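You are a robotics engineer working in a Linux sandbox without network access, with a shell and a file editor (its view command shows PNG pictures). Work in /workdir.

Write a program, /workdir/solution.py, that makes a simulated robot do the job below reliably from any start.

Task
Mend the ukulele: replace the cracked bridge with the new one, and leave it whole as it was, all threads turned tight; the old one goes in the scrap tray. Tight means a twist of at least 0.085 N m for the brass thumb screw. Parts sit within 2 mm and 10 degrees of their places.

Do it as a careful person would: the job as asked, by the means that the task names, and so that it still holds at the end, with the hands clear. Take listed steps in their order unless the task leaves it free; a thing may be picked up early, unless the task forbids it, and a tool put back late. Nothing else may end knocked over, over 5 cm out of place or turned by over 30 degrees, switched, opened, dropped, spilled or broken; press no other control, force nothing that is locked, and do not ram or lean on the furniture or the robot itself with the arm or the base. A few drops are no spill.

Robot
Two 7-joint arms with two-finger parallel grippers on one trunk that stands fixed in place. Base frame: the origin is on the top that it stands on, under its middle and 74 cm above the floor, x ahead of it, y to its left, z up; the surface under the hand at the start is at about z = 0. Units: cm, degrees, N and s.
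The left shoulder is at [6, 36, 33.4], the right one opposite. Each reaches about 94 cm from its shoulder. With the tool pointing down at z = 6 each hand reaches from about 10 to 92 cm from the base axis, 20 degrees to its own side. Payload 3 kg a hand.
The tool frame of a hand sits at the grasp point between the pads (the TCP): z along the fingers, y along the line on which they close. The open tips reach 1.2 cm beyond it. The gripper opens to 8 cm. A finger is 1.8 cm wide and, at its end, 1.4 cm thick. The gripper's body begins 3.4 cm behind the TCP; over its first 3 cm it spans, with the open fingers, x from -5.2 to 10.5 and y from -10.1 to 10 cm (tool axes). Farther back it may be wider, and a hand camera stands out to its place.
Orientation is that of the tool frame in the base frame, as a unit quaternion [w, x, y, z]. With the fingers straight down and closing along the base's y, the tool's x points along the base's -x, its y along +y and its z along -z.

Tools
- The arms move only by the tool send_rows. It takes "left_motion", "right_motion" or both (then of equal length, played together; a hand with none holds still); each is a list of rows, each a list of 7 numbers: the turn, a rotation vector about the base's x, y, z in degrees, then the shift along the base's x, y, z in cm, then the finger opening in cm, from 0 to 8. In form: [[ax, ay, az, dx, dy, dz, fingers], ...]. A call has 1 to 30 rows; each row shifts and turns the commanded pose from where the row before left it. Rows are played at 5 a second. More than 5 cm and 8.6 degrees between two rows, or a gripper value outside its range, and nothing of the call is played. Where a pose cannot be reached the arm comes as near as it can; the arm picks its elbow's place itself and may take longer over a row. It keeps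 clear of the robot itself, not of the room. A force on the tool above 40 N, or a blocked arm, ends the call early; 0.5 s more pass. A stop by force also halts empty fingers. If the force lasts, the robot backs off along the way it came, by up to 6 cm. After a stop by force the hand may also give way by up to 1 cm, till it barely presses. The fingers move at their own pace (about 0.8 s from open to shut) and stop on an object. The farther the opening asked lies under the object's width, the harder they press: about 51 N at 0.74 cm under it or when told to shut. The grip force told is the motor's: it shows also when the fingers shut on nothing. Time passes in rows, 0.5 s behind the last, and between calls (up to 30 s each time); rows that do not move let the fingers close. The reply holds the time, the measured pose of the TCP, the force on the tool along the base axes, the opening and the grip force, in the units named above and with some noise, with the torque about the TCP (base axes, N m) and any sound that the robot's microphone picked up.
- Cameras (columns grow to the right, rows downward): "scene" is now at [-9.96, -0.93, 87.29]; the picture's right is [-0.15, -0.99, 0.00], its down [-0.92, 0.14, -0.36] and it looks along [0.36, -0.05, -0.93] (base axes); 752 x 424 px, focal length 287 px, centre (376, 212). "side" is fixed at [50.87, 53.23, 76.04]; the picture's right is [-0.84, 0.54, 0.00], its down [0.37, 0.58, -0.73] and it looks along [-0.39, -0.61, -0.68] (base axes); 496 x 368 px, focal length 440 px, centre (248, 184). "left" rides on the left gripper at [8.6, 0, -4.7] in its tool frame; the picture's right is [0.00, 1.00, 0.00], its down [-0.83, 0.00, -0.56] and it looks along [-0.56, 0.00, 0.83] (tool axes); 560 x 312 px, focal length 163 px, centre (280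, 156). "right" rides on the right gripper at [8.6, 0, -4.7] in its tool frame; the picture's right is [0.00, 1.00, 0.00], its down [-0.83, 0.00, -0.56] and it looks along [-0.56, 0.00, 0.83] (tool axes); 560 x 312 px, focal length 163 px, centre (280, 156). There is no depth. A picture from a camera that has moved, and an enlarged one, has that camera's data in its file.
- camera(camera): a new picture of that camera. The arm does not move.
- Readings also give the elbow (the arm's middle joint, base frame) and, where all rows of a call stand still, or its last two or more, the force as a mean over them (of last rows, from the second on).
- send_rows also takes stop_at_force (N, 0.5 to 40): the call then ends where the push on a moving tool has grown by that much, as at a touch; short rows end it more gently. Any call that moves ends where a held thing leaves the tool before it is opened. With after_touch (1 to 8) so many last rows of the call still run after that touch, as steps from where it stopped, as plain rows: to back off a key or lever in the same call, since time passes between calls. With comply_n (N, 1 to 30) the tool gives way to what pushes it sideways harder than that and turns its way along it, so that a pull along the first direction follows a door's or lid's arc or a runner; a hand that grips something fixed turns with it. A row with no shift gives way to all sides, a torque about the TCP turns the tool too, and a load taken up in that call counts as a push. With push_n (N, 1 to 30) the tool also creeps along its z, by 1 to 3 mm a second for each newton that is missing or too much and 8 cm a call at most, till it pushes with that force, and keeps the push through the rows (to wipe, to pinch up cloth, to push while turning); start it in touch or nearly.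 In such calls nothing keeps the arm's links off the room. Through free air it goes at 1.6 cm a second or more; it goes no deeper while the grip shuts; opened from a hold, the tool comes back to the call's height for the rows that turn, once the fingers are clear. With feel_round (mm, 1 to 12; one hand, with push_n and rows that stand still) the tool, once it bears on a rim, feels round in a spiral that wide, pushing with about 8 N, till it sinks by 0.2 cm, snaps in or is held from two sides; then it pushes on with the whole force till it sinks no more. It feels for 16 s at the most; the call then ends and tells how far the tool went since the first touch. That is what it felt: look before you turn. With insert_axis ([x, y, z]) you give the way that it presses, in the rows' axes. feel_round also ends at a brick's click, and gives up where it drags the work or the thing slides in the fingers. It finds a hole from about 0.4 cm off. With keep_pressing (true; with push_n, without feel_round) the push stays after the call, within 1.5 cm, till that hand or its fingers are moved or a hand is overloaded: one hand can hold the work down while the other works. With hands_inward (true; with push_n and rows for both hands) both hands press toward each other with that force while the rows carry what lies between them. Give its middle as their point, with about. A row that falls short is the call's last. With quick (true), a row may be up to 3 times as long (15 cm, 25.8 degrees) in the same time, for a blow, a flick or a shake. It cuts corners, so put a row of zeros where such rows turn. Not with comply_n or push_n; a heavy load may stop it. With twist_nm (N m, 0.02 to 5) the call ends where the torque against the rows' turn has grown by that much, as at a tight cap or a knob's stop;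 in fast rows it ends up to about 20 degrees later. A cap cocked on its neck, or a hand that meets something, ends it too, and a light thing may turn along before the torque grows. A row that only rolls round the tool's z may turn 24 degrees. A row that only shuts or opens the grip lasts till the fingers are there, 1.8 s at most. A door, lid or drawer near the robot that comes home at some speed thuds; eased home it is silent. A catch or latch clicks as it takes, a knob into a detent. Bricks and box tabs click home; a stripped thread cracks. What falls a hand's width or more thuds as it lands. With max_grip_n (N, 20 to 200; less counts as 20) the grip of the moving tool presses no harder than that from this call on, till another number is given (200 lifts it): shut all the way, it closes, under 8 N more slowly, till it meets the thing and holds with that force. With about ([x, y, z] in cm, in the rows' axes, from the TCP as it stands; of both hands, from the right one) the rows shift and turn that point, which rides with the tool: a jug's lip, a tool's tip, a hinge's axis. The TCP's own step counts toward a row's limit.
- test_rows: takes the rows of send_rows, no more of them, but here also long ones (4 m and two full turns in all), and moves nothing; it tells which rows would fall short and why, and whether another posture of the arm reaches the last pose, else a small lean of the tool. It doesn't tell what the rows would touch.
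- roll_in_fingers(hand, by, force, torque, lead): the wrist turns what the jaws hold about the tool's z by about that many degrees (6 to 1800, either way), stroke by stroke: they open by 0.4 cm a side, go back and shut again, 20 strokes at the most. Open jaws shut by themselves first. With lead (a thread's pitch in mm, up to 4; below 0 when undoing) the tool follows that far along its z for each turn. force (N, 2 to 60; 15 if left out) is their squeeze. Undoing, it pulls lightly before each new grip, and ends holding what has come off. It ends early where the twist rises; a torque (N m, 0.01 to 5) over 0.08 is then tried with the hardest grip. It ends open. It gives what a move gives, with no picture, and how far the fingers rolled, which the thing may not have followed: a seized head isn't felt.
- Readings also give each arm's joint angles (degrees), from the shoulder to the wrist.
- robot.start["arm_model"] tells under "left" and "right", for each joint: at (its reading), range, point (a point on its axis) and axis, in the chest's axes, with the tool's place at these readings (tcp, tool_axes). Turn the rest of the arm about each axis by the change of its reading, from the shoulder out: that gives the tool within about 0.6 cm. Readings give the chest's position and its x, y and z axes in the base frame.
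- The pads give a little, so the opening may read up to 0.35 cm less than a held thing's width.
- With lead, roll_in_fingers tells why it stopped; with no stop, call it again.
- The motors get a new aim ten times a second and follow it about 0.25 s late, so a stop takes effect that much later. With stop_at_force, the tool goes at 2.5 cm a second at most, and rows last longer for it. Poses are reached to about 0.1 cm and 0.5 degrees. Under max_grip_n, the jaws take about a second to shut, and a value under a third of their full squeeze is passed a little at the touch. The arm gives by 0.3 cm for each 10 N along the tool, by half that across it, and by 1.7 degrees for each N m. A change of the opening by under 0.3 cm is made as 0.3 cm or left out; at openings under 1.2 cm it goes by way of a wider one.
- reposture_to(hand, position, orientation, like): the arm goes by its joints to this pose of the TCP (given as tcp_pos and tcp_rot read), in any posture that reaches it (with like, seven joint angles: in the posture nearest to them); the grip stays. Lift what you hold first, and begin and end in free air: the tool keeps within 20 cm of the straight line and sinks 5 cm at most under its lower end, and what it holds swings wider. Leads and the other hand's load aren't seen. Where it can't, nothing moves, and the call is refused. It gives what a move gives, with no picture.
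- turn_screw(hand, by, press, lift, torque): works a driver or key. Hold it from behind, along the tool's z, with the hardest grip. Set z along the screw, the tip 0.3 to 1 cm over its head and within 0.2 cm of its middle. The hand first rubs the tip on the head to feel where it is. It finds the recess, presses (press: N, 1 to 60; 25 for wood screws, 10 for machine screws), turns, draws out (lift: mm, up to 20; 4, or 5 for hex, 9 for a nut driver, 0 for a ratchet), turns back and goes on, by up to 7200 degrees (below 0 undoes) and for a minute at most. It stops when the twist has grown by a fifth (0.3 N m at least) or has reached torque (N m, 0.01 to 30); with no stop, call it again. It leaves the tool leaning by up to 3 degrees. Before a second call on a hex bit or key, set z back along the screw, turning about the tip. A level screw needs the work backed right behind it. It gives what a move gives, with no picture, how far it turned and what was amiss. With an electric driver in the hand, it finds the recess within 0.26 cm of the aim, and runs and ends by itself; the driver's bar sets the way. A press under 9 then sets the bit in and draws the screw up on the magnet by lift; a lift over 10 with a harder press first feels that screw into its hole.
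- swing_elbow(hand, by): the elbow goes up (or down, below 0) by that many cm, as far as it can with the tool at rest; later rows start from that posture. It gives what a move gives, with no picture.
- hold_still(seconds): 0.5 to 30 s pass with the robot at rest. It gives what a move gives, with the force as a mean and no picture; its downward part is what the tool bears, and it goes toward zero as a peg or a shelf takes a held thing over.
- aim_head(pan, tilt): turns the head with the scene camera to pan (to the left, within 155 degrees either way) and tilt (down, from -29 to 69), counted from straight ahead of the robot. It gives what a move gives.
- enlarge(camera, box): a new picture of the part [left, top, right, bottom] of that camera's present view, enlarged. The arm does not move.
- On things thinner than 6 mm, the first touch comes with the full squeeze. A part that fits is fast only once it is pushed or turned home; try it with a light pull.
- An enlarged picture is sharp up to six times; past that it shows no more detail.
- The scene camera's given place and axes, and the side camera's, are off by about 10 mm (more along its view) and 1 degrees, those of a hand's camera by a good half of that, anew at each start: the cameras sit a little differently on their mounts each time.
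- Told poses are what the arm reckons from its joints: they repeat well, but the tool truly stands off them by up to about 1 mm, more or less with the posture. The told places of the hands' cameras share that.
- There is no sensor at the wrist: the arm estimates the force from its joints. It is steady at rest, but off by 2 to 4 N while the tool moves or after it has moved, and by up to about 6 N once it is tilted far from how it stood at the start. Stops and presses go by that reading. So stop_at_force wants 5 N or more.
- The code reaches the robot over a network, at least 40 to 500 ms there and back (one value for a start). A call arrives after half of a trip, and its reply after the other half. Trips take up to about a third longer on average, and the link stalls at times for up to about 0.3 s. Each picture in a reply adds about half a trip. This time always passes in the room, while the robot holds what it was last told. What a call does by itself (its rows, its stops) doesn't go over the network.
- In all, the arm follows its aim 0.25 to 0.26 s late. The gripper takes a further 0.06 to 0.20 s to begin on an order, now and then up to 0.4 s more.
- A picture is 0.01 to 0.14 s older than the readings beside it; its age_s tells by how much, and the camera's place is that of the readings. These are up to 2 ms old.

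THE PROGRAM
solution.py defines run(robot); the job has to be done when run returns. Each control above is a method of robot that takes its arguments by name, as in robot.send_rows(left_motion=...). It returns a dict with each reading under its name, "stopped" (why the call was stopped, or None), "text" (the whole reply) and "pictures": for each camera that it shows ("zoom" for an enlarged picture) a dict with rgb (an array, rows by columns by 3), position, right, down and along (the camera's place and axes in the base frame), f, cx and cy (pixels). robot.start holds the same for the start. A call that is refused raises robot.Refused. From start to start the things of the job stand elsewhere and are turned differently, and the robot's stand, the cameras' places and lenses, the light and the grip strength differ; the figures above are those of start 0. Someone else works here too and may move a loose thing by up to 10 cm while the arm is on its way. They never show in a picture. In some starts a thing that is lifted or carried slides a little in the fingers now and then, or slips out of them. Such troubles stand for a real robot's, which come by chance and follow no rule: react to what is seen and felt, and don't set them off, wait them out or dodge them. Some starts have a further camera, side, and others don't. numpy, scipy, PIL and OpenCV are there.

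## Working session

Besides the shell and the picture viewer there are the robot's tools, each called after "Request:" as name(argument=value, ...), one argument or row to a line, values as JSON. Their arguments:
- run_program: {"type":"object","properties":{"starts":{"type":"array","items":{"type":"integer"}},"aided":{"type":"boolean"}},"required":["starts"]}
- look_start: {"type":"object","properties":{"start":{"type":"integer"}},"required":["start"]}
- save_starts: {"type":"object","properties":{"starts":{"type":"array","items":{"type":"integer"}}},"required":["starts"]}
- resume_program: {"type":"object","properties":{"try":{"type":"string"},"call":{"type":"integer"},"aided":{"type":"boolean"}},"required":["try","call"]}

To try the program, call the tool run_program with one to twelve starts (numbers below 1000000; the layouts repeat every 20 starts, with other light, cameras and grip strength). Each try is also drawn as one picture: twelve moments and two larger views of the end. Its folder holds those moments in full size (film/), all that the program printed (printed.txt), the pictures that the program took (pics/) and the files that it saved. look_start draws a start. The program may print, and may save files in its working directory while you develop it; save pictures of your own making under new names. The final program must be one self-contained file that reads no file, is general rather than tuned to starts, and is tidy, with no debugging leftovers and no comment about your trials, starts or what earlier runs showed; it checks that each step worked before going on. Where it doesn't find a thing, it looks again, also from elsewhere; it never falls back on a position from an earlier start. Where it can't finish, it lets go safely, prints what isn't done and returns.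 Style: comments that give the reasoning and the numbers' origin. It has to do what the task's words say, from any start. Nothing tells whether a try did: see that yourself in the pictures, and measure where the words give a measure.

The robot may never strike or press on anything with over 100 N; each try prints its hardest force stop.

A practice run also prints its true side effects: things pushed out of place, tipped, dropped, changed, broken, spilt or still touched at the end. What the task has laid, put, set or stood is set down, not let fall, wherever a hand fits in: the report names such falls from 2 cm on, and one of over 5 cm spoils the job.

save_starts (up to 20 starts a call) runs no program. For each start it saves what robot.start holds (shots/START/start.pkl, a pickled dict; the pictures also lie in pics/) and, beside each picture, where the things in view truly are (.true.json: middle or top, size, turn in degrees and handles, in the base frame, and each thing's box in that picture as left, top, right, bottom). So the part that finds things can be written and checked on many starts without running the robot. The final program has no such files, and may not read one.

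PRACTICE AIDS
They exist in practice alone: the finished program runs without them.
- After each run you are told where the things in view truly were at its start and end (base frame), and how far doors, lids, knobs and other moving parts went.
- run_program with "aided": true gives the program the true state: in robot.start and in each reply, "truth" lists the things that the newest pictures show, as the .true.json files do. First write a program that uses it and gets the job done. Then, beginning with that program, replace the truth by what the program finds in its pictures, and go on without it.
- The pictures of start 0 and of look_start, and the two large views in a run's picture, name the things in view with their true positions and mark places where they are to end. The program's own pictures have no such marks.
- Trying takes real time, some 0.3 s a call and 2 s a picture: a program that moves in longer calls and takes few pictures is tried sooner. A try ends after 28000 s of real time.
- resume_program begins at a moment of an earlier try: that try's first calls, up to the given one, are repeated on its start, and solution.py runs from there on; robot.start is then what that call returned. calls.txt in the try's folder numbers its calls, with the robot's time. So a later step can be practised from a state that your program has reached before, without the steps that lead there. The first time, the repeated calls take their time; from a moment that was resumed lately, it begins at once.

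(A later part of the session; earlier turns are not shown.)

```bash
cd /workdir && wc -l src/*.py && cat src/a_head.py src/c_arm.py
```

```text
   82 src/a_head.py
  274 src/b_vision.py
  216 src/c_arm.py
  385 src/d_bench.py
  378 src/e_job.py
 1335 total
"""Mend the resonator ukulele: swap its cracked bridge for the new one.

Order of work: thumb screws out and into their stand, cover plate off, cracked bridge into the
scrap tray, new bridge into the ring on the cone, plate on, screws in and tight.

The head camera finds things to about a centimetre. The hand cameras, calibrated on the plate's
holes, measure each thing again just before it is gripped, while it is held and after it has been
set down. All of that is one method: a part's known edges are fitted to the edges in a picture.

Units: cm, degrees, N. The parts' sizes were measured in calibrated close-up pictures.
"""
import copy
from collections import namedtuple
from itertools import islice

import cv2
import numpy as np
from scipy.optimize import least_squares
from scipy.spatial.transform import Rotation

X, Y, Z = np.eye(3)


class Failed(Exception):
    """A step could not be done; the text says which."""


# ------------------------------------------------------------------------------------------ poses

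def turn(vector):
    return Rotation.from_rotvec(vector, degrees=True)


def down(yaw, lean=0.0):
    """Fingers down. At yaw 0 they close along y; a positive lean raises the camera's side."""
    return turn(yaw * Z) * turn((180 + lean) * Y)


def at(point, z):
    return np.array([point[0], point[1], z], float)


def gap(a, b):
    """Distance seen from above."""
    return float(np.hypot(a[0] - b[0], a[1] - b[1]))


def nearest(angle, wanted, period):
    """The angle plus whole periods that lies nearest to the wanted one."""
    return wanted + (angle - wanted + period / 2) % period - period / 2


class Pose(namedtuple("Pose", "p R")):
    def __mul__(self, other):
        return Pose(self.apply(other.p), self.R * other.R)

    def apply(self, points):
        return np.asarray(points) @ self.R.as_matrix().T + self.p

    def inv(self):
        return Pose(-self.R.inv().apply(self.p), self.R.inv())

    def moved(self, shift, twist=(0, 0, 0)):
        return Pose(self.p + shift, turn(twist) * self.R)

    def at_height(self, z):
        return Pose(at(self.p, z), self.R)

    @property
    def yaw(self):
        _, _, z, w = self.R.as_quat()
        return nearest(2 * np.degrees(np.arctan2(z, w)), 0, 360)

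    @property
    def tilt(self):
        return float(np.degrees(np.arccos(np.clip(self.R.apply(Z)[2], -1, 1))))


def level(point, yaw=0.0):
    return Pose(np.array(point, float), turn(yaw * Z))


# ------------------------------------------------------------------------------------------- arms

# Joint angles, the same for either arm. PARKED is high and off to the side, with the shoulder
# edge-on to the head camera; READY has the hand 44 cm over the middle of the bench.
PARKED = (55, -25, -100, 85, -25, 88, 0)
READY = (52, -25, 0, 128, 0, 77, 0)
TOUCH = 6               # the force reading is off by up to 4 N on the move


class Arm:
    def __init__(self, robot, name, readings):
        self.robot, self.name, self.readings = robot, name, readings
        self.side = 1 if name == "left" else -1
        self.shoulder = np.array([6, 36 * self.side, 33.4])
        self.opening = min(8.0, self.width)
        self.load = None
        self.camera_error = np.zeros(6)
        self.first_pose = self.pose

    @property
    def pose(self):
        return Pose(np.array(self.readings[self.name + "_tcp_pos"], float),
                    Rotation.from_quat(np.roll(self.readings[self.name + "_tcp_rot"], -1)))

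    @property
    def width(self):
        return self.readings[self.name + "_grip_width"]

    def call(self, tool, **arguments):
        reply = getattr(self.robot, tool)(**arguments)
        self.readings.update(reply)
        if self.load and (self.width < 0.2 or "left the" in (reply["stopped"] or "")):
            part, self.load = self.load, None
            part.pose = self.pose * part.held
            raise Failed(f"the {part.name} has slipped out of the fingers")
        return reply["stopped"]

    def send(self, rows, **options):
        """Play rows; tells why they were stopped, if they were."""
        for first in range(0, len(rows), 30):
            some = np.array(rows[first:first + 30], float).tolist()
            self.opening = some[-1][6]
            stopped = self.call("send_rows", **{self.name + "_motion": some}, **options)
            if stopped:
                return stopped
        return None

    def middle_yaw(self, point):
        """The hand's yaw with the last joint in mid-range; it turns 164 degrees either way."""
        x, y, _ = point - self.shoulder
        return np.degrees(np.arctan2(y, x)) - 45 * self.side

    def angles(self, pose):
        """A tool pose as the yaw that the wrist would have, then its tilt as a rotation vector."""
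        yaw = nearest(Pose(pose.p, pose.R * down(0).inv()).yaw, self.middle_yaw(pose.p), 360)
        return np.r_[yaw, (pose.R * down(yaw).inv()).as_rotvec(degrees=True)]

    def strain(self, pose):
        """How far the wrist would be from mid-range."""
        return abs(self.angles(pose)[0] - self.middle_yaw(pose.p))

    def leeway(self, pose):
        """How far the hand would be from coming too near the robot itself.

        By test_rows, flange and wrist keep 16 cm from the other arm's column, the ends of the
        hand's body 11 and the camera 12; from the slim mast they keep 7 cm less. The wrist also
        stays ahead of the mast, which the forearm has to pass.
        """
        points = pose.apply(HAND_CORNERS)[:, :2]
        column, mast = (np.linalg.norm(points - (x, y), axis=1) for x, y in ((6, -36 * self.side), (0, 0)))
        return min(*np.minimum(column, mast + 7) - (16, 16, 11, 11, 11, 11, 12), points[0, 0] - abs(points[0, 1]) / 4)

    def way(self, goals, step, twist=8):
        """Poses from the present one through the goals; the wrist never turns past its stop."""
        poses = [self.pose]
        for goal in goals:
            start = poses[-1]
            a, b = self.angles(start), self.angles(goal)
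            n = int(1 + max(np.linalg.norm(goal.p - start.p) / step,
                            (abs(b[0] - a[0]) + np.linalg.norm(b[1:] - a[1:])) / twist))
            for t in np.arange(1, n + 1) / n:
                yaw, *tilt = a + t * (b - a)
                poses.append(Pose(start.p + t * (goal.p - start.p), turn(tilt) * down(yaw)))
        return poses

    def rows(self, poses):
        return [[*(b.R * a.R.inv()).as_rotvec(degrees=True), *(b.p - a.p), self.opening]
                for a, b in zip(poses, poses[1:])]

    def shortfall(self, *goals):
        """Why the arm cannot go through these poses; empty if it can."""
        ways = (self.way(goals, 4 * coarse, 8 * coarse) for coarse in (1, 1.3, 1.7, 2.5, 4, 10))
        rows = np.array(self.rows(next(way for way in ways if len(way) <= 31))).tolist()
        text = self.robot.test_rows(**{self.name + "_motion": rows})["text"]
        return "" if "every row is in reach" in text else text

    def move(self, *goals, step=4.0):
        """Move through free air and come to rest, so that a picture may follow.

        The rows start from the measured pose, so each move also takes out the last one's error.
        """
        stopped = self.send(self.rows(self.way(goals, step)) + [[0] * 6 + [self.opening]])
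        if stopped or np.linalg.norm(goals[-1].p - self.pose.p) > 1.5:
            raise Failed(f"the {self.name} arm did not get through ({stopped or 'out of reach'})")

    def feel(self, goal, step=0.15, force=TOUCH):
        """Move until a touch; tells how far above the goal the hand is then."""
        self.send(self.rows(self.way([goal], step)) + [[0] * 6 + [self.opening]], stop_at_force=force)
        return self.pose.p[2] - goal.p[2]

    def shut(self, force):
        self.send([[0] * 7], max_grip_n=force)

    def open(self, opening):
        self.load = None
        self.send([[0] * 6 + [opening]])

    def pose_of(self, joints):
        model = self.robot.start["arm_model"][self.name]
        pose = Pose(np.array(model["tcp"], float), Rotation.from_matrix(np.transpose(model["tool_axes"])))
        for i in reversed(range(7)):
            point = np.array(model["point"][i])
            swing = turn(np.array(model["axis"][i]) * (joints[i] - model["at"][i]))
            pose = Pose(point - swing.apply(point), swing) * pose
        return pose.moved(self.readings["chest position"])

    def take_posture(self, joints, halvings=2):
        """Go by the joints; where the robot finds no way in one go, go there in halves."""
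        goal = self.pose_of(joints)
        try:
            stopped = self.call("reposture_to", hand=self.name, position=goal.p.tolist(),
                                orientation=np.roll(goal.R.as_quat(), 1).tolist(), like=list(joints))
        except self.robot.Refused:
            if not halvings:
                raise
            for part_way in (np.mean([joints, self.readings[self.name + "_joint angles"]], axis=0).tolist(), joints):
                self.take_posture(part_way, halvings - 1)
            return
        if stopped:
            raise Failed(f"the {self.name} arm did not get through ({stopped})")

    def look(self, point, radius):
        """A hand camera picture of the ball round this point."""
        first = View(self.robot.start["pictures"][self.name], self.camera_error)
        box = zoom_box(first, (self.first_pose * self.pose.inv()).apply(point), radius)
        picture = self.robot.enlarge(camera=self.name, box=box)["pictures"]["zoom"]
        return View(picture, self.camera_error, self.pose, self.width)


def zoom_box(view, point, radius):
    """The part of a view that shows a ball, enlarged no more than the six times that stay sharp."""
    size = np.array(view.rgb.shape[1::-1])
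    pixels = view.project(point + np.vstack([ring(radius, 0, n=12)[:, :3], min(radius, 2) * Z]))
    low, high = np.clip(pixels.min(axis=0), 0, size), np.clip(pixels.max(axis=0), 0, size)
    half = size / 2 * max(1 / 6, *(high - low) / size)
    middle = np.clip((low + high) / 2, half, size - half)
    return [int(round(v)) for v in (*(middle - half), *(middle + half))]


# -------------------------------------------------------------------------------------- obstacles

class Prism(namedtuple("Prism", "pose hx hy rounding top")):
    """An upright obstacle: a rectangle grown by a rounding."""

    def distance(self, points):
        out = np.abs(self.pose.inv().apply(points)[:, :2]) - (self.hx, self.hy)
        aside = np.linalg.norm(np.maximum(out, 0), axis=1) + np.minimum(out.max(axis=1), 0) - self.rounding
        return np.maximum(aside, points[:, 2] - self.top)


class Tent(namedtuple("Tent", "pose")):
    """A leaflet, 42 long, 19.3 deep and 26.5 high; it is seen from afar, hence 1.2 cm to spare."""

    def distance(self, points):
        x, y, z = self.pose.inv().apply(points).T
        return np.maximum(np.abs(y) - 21, 0.94 * np.abs(x - 9.65) + 0.342 * (z - 26.5)) - 1.2


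def ukulele_prisms(pose):
    """Lower bout, upper bout, fretboard, head, the cradle's board and pegs; the neck points along -y."""
    return [Prism(pose * level((x, y, 0)), *size) for x, y, *size in (
        (0, 1, 0, 0, 8.8, DECK_Z), (0, -10.5, 1.8, 0, 4.5, DECK_Z), (0, -21, 2.3, 11, 0, 6.8),
        (0, -36, 3.6, 5, 0, 7.2), (0, -2.2, 10, 13.8, 0, 0.5), (7.9, 8.3, 0, 0, 1, 4.2), (-7.9, 8.3, 0, 0, 1, 4.2),
        (7.7, -6.4, 0, 0, 1, 4.2), (-7.7, -6.4, 0, 0, 1, 4.2))]


def tray_prisms(pose):
    return ([Prism(pose * level((x, 0, 0)), 0.2, 5, 0, TRAY_RIM_Z) for x in (3.7, -3.7)]
            + [Prism(pose * level((0, y, 0)), 4, 0.2, 0, TRAY_RIM_Z) for y in (4.7, -4.7)])


# The mast and the arms' feet. The robot keeps its hands clear of them, but not what they carry.
TRUNK = [Prism(level((0, 0, 0)), 0.5, 0, 6, 80)] + [Prism(level((3, y, 0)), 3, 0, 8.5, 40) for y in (36, -36)]


# The hand without its fingers, in the tool frame: body, the box on its back, camera, last link.
HAND = np.vstack([grid((-2, 0, 2), np.linspace(-10.2, 10.2, 17), -3.5),
                  grid((-3.1, 3.1), np.linspace(-10.2, 10.2, 9), (-7, -11.5, -15)),
                  grid(-5.5, (-1.7, 1.7), (-5, -8.9)),
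                  grid(8.6, (-1.5, 1.5), -4.7), grid((4, 6, 10, 11.4), (-1.5, 1.5), (-5.4, -9))]
                 + [ring(r, z, n=12)[:, :3] for r, z in ((4.5, -15), (6, -20), (6, -25), (6, -30))])
HAND_CORNERS = np.vstack([-21 * Z, -12 * Z, grid((-2, 2), (-10, 10), -6), (10.5, 0, -7)])


def hand_points(arm, pose, opening):
    fingers = [grid((-0.9, 0.9), np.outer((1, -1), opening / 2 + np.array([0, thick])).ravel(), z)
               for z, thick in ((1.2, 1.4), (-1, 1.5), (-2.6, 2.6))]
    inward = at(arm.shoulder - pose.p, 0) / gap(arm.shoulder, pose.p)
    wrist = pose.apply(HAND[-36:]) + 9 * inward
    return np.vstack([pose.apply(np.vstack([HAND] + fingers)), wrist])


def clearance(points, obstacles):
    return min(points[:, 2].min(), *(obstacle.distance(points).min() for obstacle in obstacles))
```

```bash
cd /workdir && cat src/d_bench.py
```

```text
# ------------------------------------------------------------------------------------------ parts

Grip = namedtuple("Grip", "pose opening width")       # the tool in the part's frame

# The fingertips reach 1.2 cm past the TCP; these heights keep them 2 to 3 mm over what is below.
SCREW_GRIP_Z, STRAP_GRIP_Z, SADDLE_GRIP_Z = 1.42, 1.5, 1.85
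SCREW_GRIPS = [Grip(Pose(SCREW_GRIP_Z * Z, down(yaw)), 3.0, 1.4) for yaw in (75, 90, 60, 105, 45, 120, 0, -60, -120)]
# The strap is taken in its middle; in a cramped place, the hand leans and takes it nearer an end.
PLATE_GRIPS = [Grip(Pose(np.array([x, 0, STRAP_GRIP_Z + min(abs(lean), 45 - lean) / 80]), down(yaw, lean)), 4.2, 2.2)
               for x in (0, 2.2, -2.2) for lean in (0, 15, -15, 30, 45) for yaw in (0, 180)]
# The saddle is taken by its faces if there is room for the hand, else by its ends.
BRIDGE_GRIPS = [Grip(Pose((SADDLE_GRIP_Z + abs(lean) / 100) * Z, down(yaw + half, lean)), width + 2, width)
                for lean in (0, 20, -12) for yaw, width in ((0, 0.5), (90, 3.6)) for half in (0, 180)]


# Colour tests. They get a colour divided by that of the bench next to it, which takes out light, shade and cast.
def is_pale_wood(c):
    return c[1] > 1.1 and 0.7 < c[2] / c[0] < 1.35


def is_dark(c):
    return c[1] < 0.8


def is_red(c):
    return c[0] > 1.35 * c[1] and c[2] > c[1]


def is_brass(c):
    return c[2] < 0.8 * c[1]


def is_grey(c):
    return c[2] > 1.1 * c[0]


def is_white(c):
    return is_grey(c) and c[2] > 1.4


class Part:
    """Something to handle: pose is where it was last seen, held where it sits in the tool frame."""

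    def __init__(self, name, shape, colour, patch, grips=(), force=30, foot=0.0):
        self.name, self.shape, self.grips, self.force = name, shape, grips, force
        self.colour, self.patch = colour, patch[:, :3]      # a colour test and where it applies
        self.foot = foot                                    # its origin's height when it lies on the bench
        self.pose = self.held = self.grip = None


CARRY_Z = 13            # even a plate that has swung by 25 degrees in the fingers passes over the ukulele
# Least support of a match. Other things reach 0.3; merely confirming a known place takes less.
SEEN, CONFIRMED = 0.5, 0.38


class Bench:
    """Knows where things are, finds them again and takes the hands to them."""

    def __init__(self, robot):
        self.robot = robot
        readings = dict(robot.start)
        self.left, self.right = Arm(robot, "left", readings), Arm(robot, "right", readings)
        self.arm = None                 # the one that is out; the other stays parked
        self.head_error = np.zeros(6)
        self.ukulele, self.leaflets = None, []
        self.plate = Part("cover plate", PLATE, is_grey, ring(6.1, 0), PLATE_GRIPS, 40, PLATE_DEPTH)
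        self.new = Part("new bridge", BRIDGE, is_pale_wood, ring(1.3, 0.4), BRIDGE_GRIPS)
        self.old = Part("cracked bridge", BRIDGE, is_dark, ring(1.3, 0.4), BRIDGE_GRIPS)
        self.stand = Part("screw stand", STAND, is_pale_wood, ring(1, STAND_Z))
        self.tray = Part("scrap tray", TRAY, is_red, frame(3.4, 4.4, 1.5, 1))
        self.screws = {side: Part("thumb screw", HEAD, is_brass, ring(0.3, 1), SCREW_GRIPS) for side in (1, -1)}

    @property
    def parts(self):
        return [self.plate, self.new, self.old, self.stand, self.tray, *self.screws.values()]

    @property
    def load(self):
        return self.arm and self.arm.load

    # ---- head camera

    def overviews(self):
        """Pictures of the bench with both arms away: straight on, then from other head angles."""
        self.use(None)
        for pan, tilt in ((0, 65), (20, 60), (-20, 69)):
            self.robot.aim_head(pan=pan, tilt=tilt)
            self.robot.hold_still(seconds=0.5)
            wide = View(self.robot.camera(camera="scene")["pictures"]["scene"], self.head_error)
            rows, columns = wide.rgb.shape[:2]
            yield wide, self.head_view([columns // 4, rows // 4, 3 * columns // 4, 3 * rows // 4])

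    def head_view(self, box):
        return View(self.robot.enlarge(camera="scene", box=box)["pictures"]["zoom"], self.head_error)

    def find_ukulele(self):
        """The plate's holes give the ukulele's place and axis, the dark fretboard its direction."""
        for _, view in self.overviews():
            for rim in view.sweep(DISC, level(view.lift(view.centre, PLATE_Z)), 40, 0.3, yaws(0, 1))[:4]:
                match = view.best(PLATE, rim, 0.45, 0.15, yaws(90, 3), LEVEL)
                if match.support > SEEN:
                    middle = view.lift(view.project(match.pose.p), PLATE_Z)
                    neck = line((1, -12, 0.4), (1, -30, 0.4), 0.3)[:, :3]
                    self.ukulele = min((level(middle, match.pose.yaw + half) for half in (0, 180)),
                                       key=lambda pose: view.colour(pose.apply(neck))[1])
                    self.plate.pose = self.ukulele
                    return view, match.pose
        raise Failed("the ukulele is not in sight")

    def find_leaflets(self, wide):
        """Leaflets stand beyond the ukulele; from end to end they are whiter than the bench before them."""
        self.leaflets = []
        strips = [line((0, y - 4, 0), (0, y + 4, 0), 0.5)[:, :3] for y in (-16, 0, 16)]
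        for guess in wide.sweep(LEAFLET, level(at(self.ukulele.p + (15, 15, 0), 0)), 45, 0.7, yaws(24, 2))[:60]:
            if guess.p[0] < self.ukulele.p[0] or any(gap(guess.p, other.p) < 25 for other in self.leaflets):
                continue
            pose, support, *_ = wide.fit(LEAFLET, guess, LYING, 1.0)
            tints = [wide.colour(pose.apply(strip + (0.5, 0, 1.2))) / wide.colour(pose.apply(strip - 1.5 * X))
                     for strip in strips]
            if support > SEEN and all(map(is_white, tints)):
                self.leaflets.append(pose)

    def candidates(self, part, view, radius):
        """Where the part may lie, by outline and colour; not what the leaflets only picture."""
        start = level(at((part.pose or self.ukulele).p, part.foot))
        rough, turns = (DISC, yaws(0, 1)) if part is self.plate else (part.shape, yaws(90, 36 / part.shape.radius))
        around = ring(part.shape.radius + 1.5, 0)[:, :3]
        taken = [other.pose.p for other in self.parts if other.pose and other.shape is part.shape and other is not part]
        for guess in (view.redness() if part is self.tray else view).sweep(rough, start, radius, 0.3, turns)[:400]:
            sight = np.linspace(guess.p, view.eye, 30)
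            if (all(gap(guess.p, p) > 1.5 for p in taken)
                    and part.colour(view.colour(guess.apply(part.patch)) / view.colour(guess.apply(around)))
                    and all(Tent(pose).distance(sight).min() > 0 for pose in self.leaflets)):
                taken.append(guess.p)
                yield guess

    def spot(self, part, view, zoom, radius):
        """Enlarge the likeliest places, one by one, until the part is found."""
        for guess in islice(self.candidates(part, view, radius), 5):
            seen = self.see(part.shape, guess, 1.0, 90, view=zoom(guess.p, part.shape.radius + 2))
            if seen:    # every part looks the same after half a turn
                part.pose = level(seen.p, nearest(seen.yaw, (part.pose or seen).yaw, 180))
                return True
        return False

    def survey(self, *parts):
        """Find these parts and the leaflets with the head camera; gives its wide view."""
        for wide, middle in self.overviews():
            self.find_leaflets(wide)

            def zoom(point, radius):
                return self.head_view(zoom_box(wide, point, radius))

            parts = [part for part in parts if not self.spot(part, middle, zoom, 40)]
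            parts = [part for part in parts if not (part.pose and self.spot(part, zoom(part.pose.p, 22), zoom, 15))]
            if not parts:
                return wide
        raise Failed(f"the {parts[0].name} is not in sight")

    def find(self, part):
        """Look for a part that is not where it was: round about with the hand, then with the head."""
        arm = self.arm
        if not self.spot(part, arm.look(part.pose.p, part.shape.radius + 11), arm.look, 11):
            self.survey(part)

    # ---- hand cameras

    def see(self, shape, guess, radius=0.6, swing=0, freedom=LYING, view=None):
        """Measure a shape within radius and swing degrees of a guess; None if it is not there."""
        view = view or self.arm.look(guess.p, shape.radius + radius)
        view = view.redness() if shape is TRAY else view
        step = np.clip(radius / 7, 0.06, 0.4 if shape is TRAY else 0.2)
        match = view.best(shape, guess, radius, step, yaws(swing, min(10, 80 * step / shape.radius)), freedom)
        # Half of the tray's outline also matches when it is shifted along a side.
        least = 0.65 if shape is TRAY else SEEN if radius > 2 or swing > 45 else CONFIRMED
        return match.pose if match.support > least else None

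    def calibrate(self, arm):
        """Find how the camera really sits on the hand: one plate must explain four pictures.

        Both yaw and place differ between them; with the yaw alone, a turn of the camera about the
        tool could not be told from a turn of the plate.
        """
        self.use(arm)
        shots = []
        for aside, z, swing in ((0, 21, 0), (-5, 14, 70), (0, 12, 0), (5, 14, -70)):
            point = at(self.ukulele.p + aside * Y, z)
            self.approach([Pose(point, down(arm.middle_yaw(point) + k * swing)) for k in (1, 0.7, 0.4)], 0)
            view = arm.look(self.ukulele.p, PLATE.radius + (1 if shots else 4))
            match = max((view.best(PLATE, self.ukulele.moved(dz * Z), 4, 0.2, yaws(2, 2), FREE)
                         for dz in (-1.4, -0.7, 0, 0.7, 1.4)), key=lambda m: m.support)
            if match.support < SEEN:
                raise Failed(f"the {arm.name} hand's camera does not see the cover plate")
            self.ukulele = level(at(match.pose.p, PLATE_Z), match.pose.yaw)
            shots.append((view.picture, match))

        def misses(v):
            plate = level(at(v[6:], PLATE_Z), v[8])
            return np.concatenate([((View(picture, v[:6]).project(plate.apply(m.points)) - m.pixels)
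                                    * m.normals).sum(axis=1) for picture, m in shots])

        v = least_squares(misses, np.r_[np.zeros(6), self.ukulele.p[:2], self.ukulele.yaw],
                          loss="soft_l1", f_scale=0.4).x
        arm.camera_error = v[:6]
        self.plate.pose = self.ukulele = level(at(v[6:], PLATE_Z), v[8])

    # ---- getting about

    def use(self, arm):
        """Park the arm that is out and bring out this one (or none)."""
        if self.arm is not arm:
            if self.load:
                raise Failed(f"the {self.load.name} is still in the hand")
            if self.arm:
                self.withdraw()
                self.arm.take_posture(PARKED)
            self.arm = arm
            if arm:
                arm.take_posture(READY)

    def withdraw(self):
        """Go up to READY, which also undoes the drift of the elbow."""
        ready = self.arm.pose_of(READY)
        self.arm.move(*self.route(ready.at_height(36)) or [self.arm.pose.at_height(36)])
        self.arm.take_posture(READY)

    def obstacles(self, but=None):
        things = ukulele_prisms(self.ukulele) + [Tent(pose) for pose in self.leaflets]
        if self.tray.pose:
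            things += tray_prisms(self.tray.pose)
        for part, hx, hy, rounding, top in (
                (self.stand, 1.6, 3.5, 0, STAND_Z), (self.plate, 0, 0, 6.8, 0), (self.plate, 3.4, 1.1, 0, 1.4),
                (self.new, 0, 0, 2, 1.6), (self.old, 0, 0, 2, 1.6), *((s, 0, 0, 0.7, 1) for s in self.screws.values())):
            if part.pose and part is not but and part is not self.load:
                things.append(Prism(level(part.pose.p, part.pose.yaw), hx, hy, rounding, part.pose.p[2] + top))
        return things

    def route(self, hover, *then):
        """Poses up, across and down to hover that are clear and in reach, as is what comes then.

        Low ways come first, so that nothing has far to fall; a bow leads round the mast.
        """
        arm, things = self.arm, self.obstacles()
        for z, bow in ((CARRY_Z, 0), (CARRY_Z, 7), (20, 0), (20, 7), (36, 0)):
            start, end = (pose.at_height(max(z, pose.p[2])) for pose in (arm.pose, hover))
            yaw, *tilt = (arm.angles(start) + arm.angles(end)) / 2
            way = [start, Pose((start.p + end.p) / 2 + bow * X, turn(tilt) * down(yaw)), end, hover]
            room = [self.room_aloft(pose, things) for pose in [start] + arm.way(way, 2.0) if pose.p[2] > CARRY_Z - 0.5]
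            if min(room) < min(0, room[0] - 0.3):       # a way may lead out of a tight spot, but not into one
                continue
            trouble = arm.shortfall(*way, *then)
            if not trouble:
                return way
            if "no clear posture" in trouble:
                break
        return None

    def room_aloft(self, pose, things):
        room = clearance(hand_points(self.arm, pose, self.arm.opening), things)
        if self.load:
            room = min(room, clearance((pose * self.load.held).apply(self.load.shape.edges[:, :3]), things + TRUNK))
        return room

    def approach(self, goals, back, part=None, openings=None, needed=True):
        """Go to back cm above the first goal that has room and is in reach; tells which it is."""
        arm, things = self.arm, self.obstacles(but=part)
        openings = openings or [arm.opening] * len(goals)
        for fresh in (False, True):
            if fresh:
                self.withdraw()
            roomy = (i for i, goal in enumerate(goals) if self.has_room(goal, openings[i], things))
            for i in islice(roomy, 80):
                way = self.route(goals[i].moved(back * Z), goals[i])
                if way:
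                    arm.opening = openings[i]
                    arm.move(*way)
                    return i
        if needed:
            raise Failed(f"the {arm.name} hand cannot get to {np.round(goals[0].p)}")
        return None

    def has_room(self, goal, opening, things):
        """The fingers are placed by sight and may come close; the rest of the hand keeps 3.5 mm."""
        points = hand_points(self.arm, goal, opening)
        near = np.linalg.norm(points - goal.p, axis=1) < 4.5
        if gap(goal.p, self.ukulele.p) < 3:
            points[near, 2] += DECK_Z - SEAT_Z      # the well is hollow
        return (self.arm.strain(goal) < 150
                and clearance(points[~near], things) > 0.35 and clearance(points[near], things) > 0.05)

    # ---- picking up and setting down

    def pick(self, part, arms):
        """Grip a loose part. It is measured anew at each stage, as it may have been moved."""
        for _ in range(6):
            grip = self.hover_over(part, arms)
            arm = self.arm
            for back, doubt in ((1.5, 1.5), (0, 0.4)):
                seen = self.see(part.shape, part.pose, doubt, 10)
                there = seen and gap(seen.p, part.pose.p) < doubt and abs((part.pose.inv() * seen).yaw) < 12
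                part.pose = seen or part.pose
                goal = part.pose * grip.pose
                if not (there and self.has_room(goal, grip.opening, self.obstacles(but=part))):
                    break
                if arm.feel(goal.moved(back * Z), step=0.2 + 0.15 * back, force=8) > 0.25:
                    break
            else:
                arm.shut(part.force)
                if -0.3 < arm.width - grip.width < 0.15:
                    part.grip, part.held, arm.load = grip, arm.pose.inv() * part.pose, part
                    return
                arm.open(grip.opening)
            arm.move(arm.pose.moved(3 * Z))
            if not seen:
                self.find(part)
        raise Failed(f"the {part.name} could not be picked up")

    def hover_over(self, part, arms):
        for arm in arms:
            self.use(arm)
            # Cramped grips come last. Of each pair, the one with the wrist nearer mid-range comes first.
            grips = [grip for _, grip in sorted(enumerate(part.grips), key=lambda g: (
                -min(1.5, arm.leeway(part.pose * g[1].pose)), g[0] // 2, arm.strain(part.pose * g[1].pose)))]
            i = self.approach([part.pose * grip.pose for grip in grips], 5, part,
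                              [grip.opening for grip in grips], needed=False)
            if i is not None:
                return grips[i]
        raise Failed(f"no hand can get at the {part.name}")

    def measure_load(self, shape, view=None):
        """See how the part sits in the fingers; it may have slid or swung between the pads."""
        arm, part = self.arm, self.arm.load
        guess = arm.pose * part.held
        view = view or arm.look(guess.p, shape.radius + 0.6)
        x, y, z = arm.pose.R.as_matrix().T
        match = view.best(shape, guess, 1.0, 0.07, [a * y for a in range(-24, 25, 4)], FREE, plane=(x, z))
        unmoved = view.fit(shape, guess, LYING, 0.15)
        if unmoved.support > max(CONFIRMED, match.support - 0.04):
            part.held = arm.pose.inv() * unmoved.pose
        elif match.support > CONFIRMED:
            # One picture tells depth to 2 mm only. So long as the pinched point is seen along the
            # same ray as before, its depth is left as the grip gave it.
            pinched = arm.pose.apply(0.7 * Z)
            shift = (match.pose * guess.inv()).apply(pinched) - pinched
            ray = (pinched - view.eye) / np.linalg.norm(pinched - view.eye)
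            depth = ray * (shift @ ray)
            stayed = np.linalg.norm(shift - depth) < 0.1 and np.linalg.norm(depth) < 0.25
            part.held = arm.pose.inv() * match.pose.moved(-depth * stayed)
        return view

    def set_down(self, place):
        """Lower the load onto a place until it touches; tells how far above the place it stays."""
        arm = self.arm
        goal = place * arm.load.held.inv()
        return arm.feel(goal.moved(-0.25 * Z), step=0.1) - 0.25

    def settle(self, place):
        """Set the load into its seat. If it lands on the rim, circle it there under a light push."""
        arm = self.arm
        if self.set_down(place) > 0.1:
            goal, start = place * self.load.held.inv(), arm.pose
            circles = ring(0.2, 0, n=24, arc=(0, 1080))[:, :3]
            circles[:, 2] = np.linspace(start.p[2] - goal.p[2] - 0.05, -0.05, 24)
            arm.send(arm.rows([start, *map(goal.moved, circles), goal, goal.moved(0.12 * Z)]), stop_at_force=18)
            return self.set_down(place) < 0.1
        return True

    def line_up(self, place, height):
        """Hold the load straight over its place. Coming down in steps works off the joints' slack."""
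        held = self.load.held
        goal, now = place * held.inv(), self.arm.pose * held
        if now.tilt > 2:        # it has swung in the fingers: level it before it sinks
            self.arm.feel(place.at_height(now.p[2]) * held.inv(), step=0.5, force=10)
        for extra in (0.36, 0.24, 0.12, 0):
            self.arm.feel(goal.moved((height + extra) * Z), step=0.5, force=10)
            if extra < 0.3 and gap(self.arm.pose.p, goal.p) < 0.025:
                break

    def let_go(self, back=5.0):
        arm, part = self.arm, self.arm.load
        part.pose = arm.pose * part.held
        arm.open(part.grip.width + 0.8)
        arm.move(arm.pose.moved(back * Z), step=1.5)
```

```bash
cd /workdir && cat src/e_job.py
```

```text
# ---------------------------------------------------------------------------------------- the job

THREAD = 0.52           # a screw stands this far above its seat when it is off its thread
LEAD = 0.08 / 360       # cm per degree
TIGHT = 0.085           # N m
HARDEST = 200           # as a limit on the grip, this lifts the limit
ROLL = 23.9             # a row that only rolls may turn 24 degrees
STROKE_OPENING = 2.0    # frees the 1.4 cm head, and the fingers still pass the fretboard's end
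# Where to try next if a screw lands on the rim of its hole, which has about 0.6 mm of play.
NUDGES = [np.array([x, y, 0]) for x, y in ((0, 0), (0, 0), (0.07, 0), (-0.07, 0), (0, 0.07), (0, -0.07))]


class Job(Bench):
    rests = ()          # where the cover plate can be laid down

    def steps(self):
        return [("park the arms", self.clear_the_view),
                ("find the ukulele", self.get_bearings),
                ("find the loose things", lambda: self.survey(self.stand, self.tray, self.new)),
                ("calibrate the right hand's camera", lambda: self.calibrate(self.right)),
                ("undo the tail screw", lambda: self.undo_screw(1)),
                ("put the tail screw in the stand", lambda: self.stow_screw(1)),
                ("undo the neck screw", lambda: self.undo_screw(-1)),
                ("put the neck screw in the stand", lambda: self.stow_screw(-1)),
                ("take off the cover plate", self.take_off_plate),
                ("put the cracked bridge in the scrap tray", self.scrap_old_bridge),
                ("seat the new bridge", self.seat_new_bridge),
                ("put the cover plate on", self.put_on_plate),
                # Both screws are started before either is tight, so that the plate can still settle.
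                ("put the neck screw in", lambda: self.fetch_screw(-1)),
                ("start the neck screw", lambda: self.start_screw(-1)),
                ("put the tail screw in", lambda: self.fetch_screw(1)),
                ("start the tail screw", lambda: self.start_screw(1)),
                ("tighten the tail screw", lambda: self.tighten(1)),
                ("tighten the neck screw", lambda: self.tighten(-1))]

    def attempt(self, name, step):
        """Every step begins by looking at how things stand, so one that goes wrong is simply redone."""
        for _ in range(3):
            try:
                if self.arm and not self.load and self.arm.width < 1.6:     # still shut, maybe on a screw
                    self.arm.open(STROKE_OPENING)
                step()
                return True
            except (Failed, self.robot.Refused) as trouble:
                print(f"Could not {name}: {trouble}")
        return False

    def stand_back(self):
        """Put whatever is still held back where it was taken from, and park."""
        if self.load:
            place = self.load.pose
            self.approach([place * self.load.held.inv()], 3.5)
            self.line_up(place, 1.4)
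            self.set_down(place)
            self.let_go()
        self.use(None)

    def clear_the_view(self):
        for arm in (self.left, self.right):
            arm.opening = 3.0
            # The hands begin over the leaflets and near the wall; reposturing swings wide and may sink.
            arm.move(arm.pose.at_height(max(38, arm.pose.p[2])), Pose(np.array([36, 26 * arm.side, 48]), down(0)))
        for arm in (self.left, self.right):
            arm.take_posture(PARKED)

    def get_bearings(self):
        view, seen = self.find_ukulele()
        self.calibrate(self.left)
        self.head_error[:3] += (self.ukulele.p - seen.p) @ view.axes

    # ---- screws

    def ear(self, side):
        return self.ukulele * level((0, side * EAR, 0), 90 - 90 * side)

    def screw_tool(self, side, z, swing=0.0):
        """The hand on a screw; at no swing its fingers close across the ukulele."""
        return Pose(at(self.screws[side].pose.p, z), down(self.ukulele.yaw + 90 + swing))

    def screw_height(self, side):
        """Measure a screw in its ear; tells how far its head is above the plate."""
        screw = self.screws[side]
        self.arm.move(self.arm.pose.at_height(10), self.screw_tool(side, 10, -70))
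        seen = self.see(HEAD, screw.pose, 0.8, freedom=LEVEL)
        if not seen or gap(seen.p, self.ear(side).p) > 0.8:
            raise Failed("a thumb screw is not in its ear")
        screw.pose = level(seen.p)
        return seen.p[2] - PLATE_Z

    def go_to_screw(self, side):
        self.use(self.right)
        self.approach([self.screw_tool(side, 10, -70)], 0, openings=[STROKE_OPENING])

    def spin(self, side, height, degrees, rows=6, force=25):
        """Turn a screw in strokes of so many rows, anticlockwise if degrees is above 0.

        Long strokes swing the fingers over the fretboard (6.65 high), so they grip higher up.
        """
        arm, roll = self.arm, np.sign(degrees) * ROLL
        stroke = ([[0] * 7] + [[0, 0, roll, 0, 0, 0, 0]] * rows
                  + [[0] * 6 + [STROKE_OPENING]] + [[0, 0, -roll, 0, 0, 0, STROKE_OPENING]] * rows)
        for done in np.arange(0, degrees, 2 * rows * roll):
            z = PLATE_Z + np.clip(height + done * LEAD, 0, THREAD) + SCREW_GRIP_Z
            start = self.screw_tool(side, max(z, 7.98) if rows > 4 else z, -rows * roll / 2)
            if done == 0:
                arm.move(start.moved(1.2 * Z))
                if arm.feel(start, step=0.3, force=8) > 0.3:
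                    raise Failed("the fingers do not get down round a thumb screw")
            elif abs(arm.pose.p[2] - start.p[2]) > 0.08:
                arm.move(start)
            if arm.send(2 * stroke, max_grip_n=force):
                raise Failed("the hand met something while turning a thumb screw")

    def undo_screw(self, side):
        self.screws[side].pose = level(self.ear(side).p)
        self.go_to_screw(side)
        height = self.screw_height(side)
        self.spin(side, height, 180, rows=4, force=HARDEST)
        self.spin(side, height + 0.04, max(0, THREAD - 0.04 - height) / LEAD + 360)
        if self.screw_height(side) < THREAD - 0.1:
            raise Failed("a thumb screw does not come undone")

    def stow_screw(self, side):
        screw = self.screws[side]
        if not self.load:
            self.pick(screw, [self.right])
            self.lift_out(1.0)
        self.over_hole(self.stand_hole(side), 5)
        self.stand.pose = self.see(STAND, self.stand.pose, 1.4, 3) or self.stand.pose
        self.insert_screw(HOLE, self.stand_hole(side), 0)
        self.let_go()
        seen = self.see(HEAD, level(at(screw.pose.p, STAND_Z)))
        if not seen:
            raise Failed("a thumb screw does not stand in the stand")
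        screw.pose = level(seen.p)

    def lift_out(self, height):
        """Draw the load out of its seat, gently, so that it cannot take the ukulele along."""
        if self.arm.feel(self.arm.pose.moved(height * Z), step=0.25, force=10) < -0.4:
            name = self.load.name
            self.let_go()
            raise Failed(f"the {name} does not come out")

    def stand_hole(self, side):
        """The first screw goes into the far hole, so that the second is not carried past it."""
        holes = sorted((self.stand.pose.apply((0, y, STAND_Z)) for y in (STAND_HOLE, -STAND_HOLE)),
                       key=lambda hole: gap(hole, self.ukulele.p))
        return level(holes[side > 0])

    def over_hole(self, hole, height):
        self.approach([Pose(hole.p + SCREW_GRIP_Z * Z, down(yaw)) for yaw in (90, 75, 105, 60, 120, 45)], height)

    def insert_screw(self, shape, hole, proud):
        """Put the held screw into a hole, until its head is proud cm above it."""
        arm, screw = self.arm, self.arm.load
        for nudge in NUDGES:
            arm.move(Pose(hole.p + (SHANK + 0.8 + SCREW_GRIP_Z) * Z, arm.pose.R), step=1.0)
            self.measure_load(SCREW)
            view = arm.look(hole.p, shape.radius + 0.5)
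            hole = self.see(shape, hole, 0.5, view=view)
            if not hole:
                raise Failed("the hole for a thumb screw is not in sight")
            offset = thread_offset(view, hole.p) if shape is EAR_HOLE else 0 * Z
            place = level(hole.p + offset + nudge + proud * Z, (arm.pose * screw.held).yaw)
            self.line_up(place.moved(-0.6 * offset), SHANK - proud + 0.2)
            left = self.set_down(place.moved(-0.6 * offset))
            if left > 0.2:      # the tip stands in the ear, on the wood: it draws the plate over the thread
                arm.feel((place * screw.held.inv()).at_height(arm.pose.p[2]), step=0.05, force=10)
                left = self.set_down(place)
            if left < 0.2:
                return
        raise Failed("a thumb screw does not go into its hole")

    def fetch_screw(self, side):
        screw = self.screws[side]
        if not self.load:
            self.pick(screw, [self.right])
            self.lift_out(1.4)
        self.over_hole(self.ear(side), 2.5)
        self.insert_screw(EAR_HOLE, self.ear(side), THREAD)
        screw.pose = level((self.arm.pose * screw.held).p)
        self.arm.send([[0, 0, -ROLL, 0, 0, 0, 0]] * 3)
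        self.arm.open(STROKE_OPENING)

    def start_screw(self, side):
        self.spin(side, self.screw_height(side), -1400)
        if self.screw_height(side) > THREAD - 0.15:
            raise Failed("a thumb screw does not take its thread")

    def tighten(self, side):
        """Run the screw down, then turn it with the hardest grip: that slips at about 0.2 N m,
        which is well over what is asked and does the thread no harm.
        """
        self.go_to_screw(side)
        height = self.screw_height(side)
        self.spin(side, height, -max(height, 0.01) / LEAD)
        self.spin(side, 0, -380, rows=4, force=HARDEST)
        tight = any(self.bears_twist(side, swing) for swing in (15, 5, -5))
        if self.screw_height(side) > 0.1 or not tight:
            raise Failed("a thumb screw does not get tight")

    def bears_twist(self, side, swing):
        """Whether the twist passes TIGHT before the screw turns; 0.04 N m more for the reading's noise."""
        arm = self.arm
        start = self.screw_tool(side, PLATE_Z + SCREW_GRIP_Z, swing)
        arm.move(start)
        arm.shut(HARDEST)
        stopped = arm.send([[0, 0, -4, 0, 0, 0, 0]] * 4, twist_nm=TIGHT + 0.04)
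        turned = np.degrees((arm.pose.R * start.R.inv()).magnitude())
        arm.open(STROKE_OPENING)
        return bool(stopped) and turned < 4

    # ---- cover plate

    def resting_places(self):
        """Where the plate can lie: clear of all known things, and on bare bench near the screw stand.

        Other things show as edges of over 25 % contrast. A hard shadow does too, so a few cm of
        such edge only count against a place.
        """
        wide = self.survey(self.new, self.tray)
        view = self.head_view(zoom_box(wide, self.stand.pose.p, 28))
        bench = at(self.stand.pose.p, 0) + grid(*[np.arange(-32, 32, 0.25)] * 2, 0).reshape(256, 256, 3)
        a, b, total = np.moveaxis(sample(view.edges(1.0), view.project(bench)), -1, 0)
        edges = (np.hypot(a, b) > 0.93 * total) | ~view.shows(bench)
        footprint = cv2.getStructuringElement(cv2.MORPH_ELLIPSE, (61, 61))
        clutter = cv2.filter2D(edges / 8, -1, footprint)[::4, ::4]          # in cm: an edge is two cells wide
        spots = sorted(zip(bench[::4, ::4][clutter < 8], clutter[clutter < 8]),
                       key=lambda spot: gap(spot[0], self.stand.pose.p) + 2 * spot[1])
        things = self.obstacles(but=self.plate) + TRUNK + [Prism(self.new.pose, 0, 0, 4.5, 2)]
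        rim = np.vstack(PLATE_RIM + [ring(3, 0, n=8)])[:, :3] - PLATE_DEPTH * Z
        # A hand can lean only along the strap, so that had best point at the gap before the mast.
        places = [level(at(spot, PLATE_DEPTH), yaw) for yaw in (-65, -90, -115) for spot, _ in spots[:200]]
        places = [place for place in places if all(thing.distance(place.apply(rim)).min() > 0.8 for thing in things)]
        if not places:
            raise Failed("there is no room to lay the cover plate down")
        return places

    def take_off_plate(self):
        if not self.load:
            self.rests = self.resting_places()
            self.pick(self.plate, [self.right])
            self.lift_out(1.2)
        self.rest_plate()

    def rest_plate(self):
        plate = self.plate
        place = self.rests[self.approach([place * plate.held.inv() for place in self.rests], 3.5)]
        self.measure_load(PLATE)
        self.line_up(place, 1.0)
        self.set_down(place)
        self.let_go()
        seen = self.see(PLATE, place, 1.5, 10)
        if not seen:
            raise Failed("the cover plate does not lie on the bench")
        plate.pose = seen

    def measure_well(self, tool):
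        """Measure the open ukulele from above, with the hand turned as it will work there."""
        self.approach([tool], 0)
        seen = self.see(WELL, self.ukulele, 0.8, 3) or self.see(WELL, self.ukulele, 4, 10)
        if not seen:
            raise Failed("the ukulele's well is not in sight")
        self.ukulele = seen

    def put_on_plate(self):
        plate = self.plate
        if not self.load:
            self.pick(plate, [self.right, self.left])
        arm = self.arm
        places = [self.ukulele * level((0, 0, 0), half) for half in (0, 180)]
        i = self.approach([place * plate.held.inv() for place in places], 3.5, self.new, needed=False)
        if i is None:
            self.rest_plate()
            raise Failed("the cover plate needs another grip")
        for _ in range(4):
            self.measure_load(PLATE)
            self.line_up(places[i], 0.8)
            if self.settle(places[i]):
                break
            arm.move(arm.pose.moved(1.5 * Z), step=1.0)
        else:
            self.rest_plate()
            self.measure_well(Pose(at(self.ukulele.p, 14), down(self.ukulele.yaw + 180)))
            raise Failed("the cover plate does not go into the well")
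        self.let_go()
        seen = self.see(PLATE, self.ukulele, 0.6, 3, FREE)
        if not seen or seen.tilt > 1.5 or seen.p[2] > PLATE_Z + 0.12:
            raise Failed("the cover plate does not sit in the well")
        plate.pose = self.ukulele = level(at(seen.p, PLATE_Z), seen.yaw)

    # ---- bridges

    def seat(self):
        return self.ukulele.at_height(SEAT_Z)

    def tray_goals(self):
        """Tool poses that stand the held bridge in the tray, the easiest first.

        The tray lies between the ukulele's neck and the other arm's column, so the hand may have to lean.
        """
        arm, held, tray = self.arm, self.old.held, self.tray.pose
        middle, goals = arm.middle_yaw(tray.p), []
        for tilt in [0 * Z] + [axis for angle in (7, 14, 19, 24, 30) for axis in ring(angle, 0, n=28)[:, :3]]:
            for swing in range(-130, 131, 10):
                rotation = turn(tilt) * down(middle + swing)
                slant = np.sin(np.radians(Pose(held.p, rotation * held.R).tilt))
                for spot in tray.apply(grid((-1, 0, 0.6, 1.2), (-2.1, 0, 2.1), TRAY_FLOOR_Z + 2 * slant)):
                    goal = Pose(spot - rotation.apply(held.p), rotation)
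                    cramped = max(0, 1.5 - arm.leeway(goal))
                    goals.append((np.linalg.norm(tilt) + 25 * cramped + abs(swing) / 8 + gap(spot, tray.p), goal))
        return [goal for _, goal in sorted(goals, key=lambda g: g[0])]

    def scrap_old_bridge(self):
        old = self.old
        if not old.pose:
            self.use(self.left)
            self.measure_well(Pose(at(self.ukulele.p, 14), down(self.ukulele.yaw + 180)))
            old.pose = self.seat()
        if not self.load:
            self.pick(old, [self.left])
            self.lift_out(0.8)
        arm = self.arm
        for _ in range(4):
            goals = self.tray_goals()
            goal = goals[self.approach(goals, 10)]
            held = old.held
            self.measure_load(BRIDGE)
            seen = self.see(TRAY, self.tray.pose, 1.5, 6) or self.see(TRAY, self.tray.pose, 12, 90)
            if not seen:
                raise Failed("the scrap tray is not in sight")
            before, self.tray.pose = self.tray.pose, seen
            if gap(before.p, seen.p) < 0.25 and np.linalg.norm(held.p - old.held.p) < 0.25:
                break
        arm.feel(goal.moved(1.2 * Z), step=0.5, force=9)
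        left = arm.feel(goal.moved(-0.4 * Z))
        if left > 1.4:
            raise Failed("the hand does not get down into the scrap tray")
        self.let_go(10)
        seen = self.see(BRIDGE, level(at(old.pose.p, TRAY_FLOOR_Z), old.pose.yaw), 2, 30)
        if not seen:
            raise Failed("the cracked bridge does not stand in the scrap tray")
        old.pose = seen

    def seat_new_bridge(self):
        new = self.new
        if not self.load:
            self.pick(new, [self.right, self.left])
        arm = self.arm
        half = min((level(0 * Z, yaw) for yaw in (0, 180)), key=lambda h: arm.strain(self.seat() * h * new.held.inv()))
        for _ in range(5):
            self.measure_well((self.seat() * half * new.held.inv()).moved(7 * Z))
            place = self.seat() * half
            arm.move((place * new.held.inv()).moved(1.6 * Z), step=1.5)
            self.measure_load(BRIDGE)
            self.line_up(place, 0.5)
            if self.settle(place):
                break
        else:
            raise Failed("the new bridge does not go into its ring")
        self.let_go(7)
        view = arm.look(self.ukulele.p, WELL.radius + 0.6)
        self.ukulele = self.see(WELL, self.ukulele, 0.6, 2, view=view) or self.ukulele
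        seen = self.see(BRIDGE, self.seat(), 0.6, 10)
        new.pose = seen or new.pose
        if not (seen and gap(seen.p, self.ukulele.p) < 0.15 and abs((self.ukulele.inv() * seen).yaw) < 6):
            raise Failed("the new bridge does not sit in its ring")


def run(robot):
    job = Job(robot)
    steps = job.steps()
    for number, (name, step) in enumerate(steps):
        if not job.attempt(name, step):
            print("Not done:", "; ".join(name for name, _ in steps[number:]))
            break
    job.attempt("get the hands clear", job.stand_back)
```

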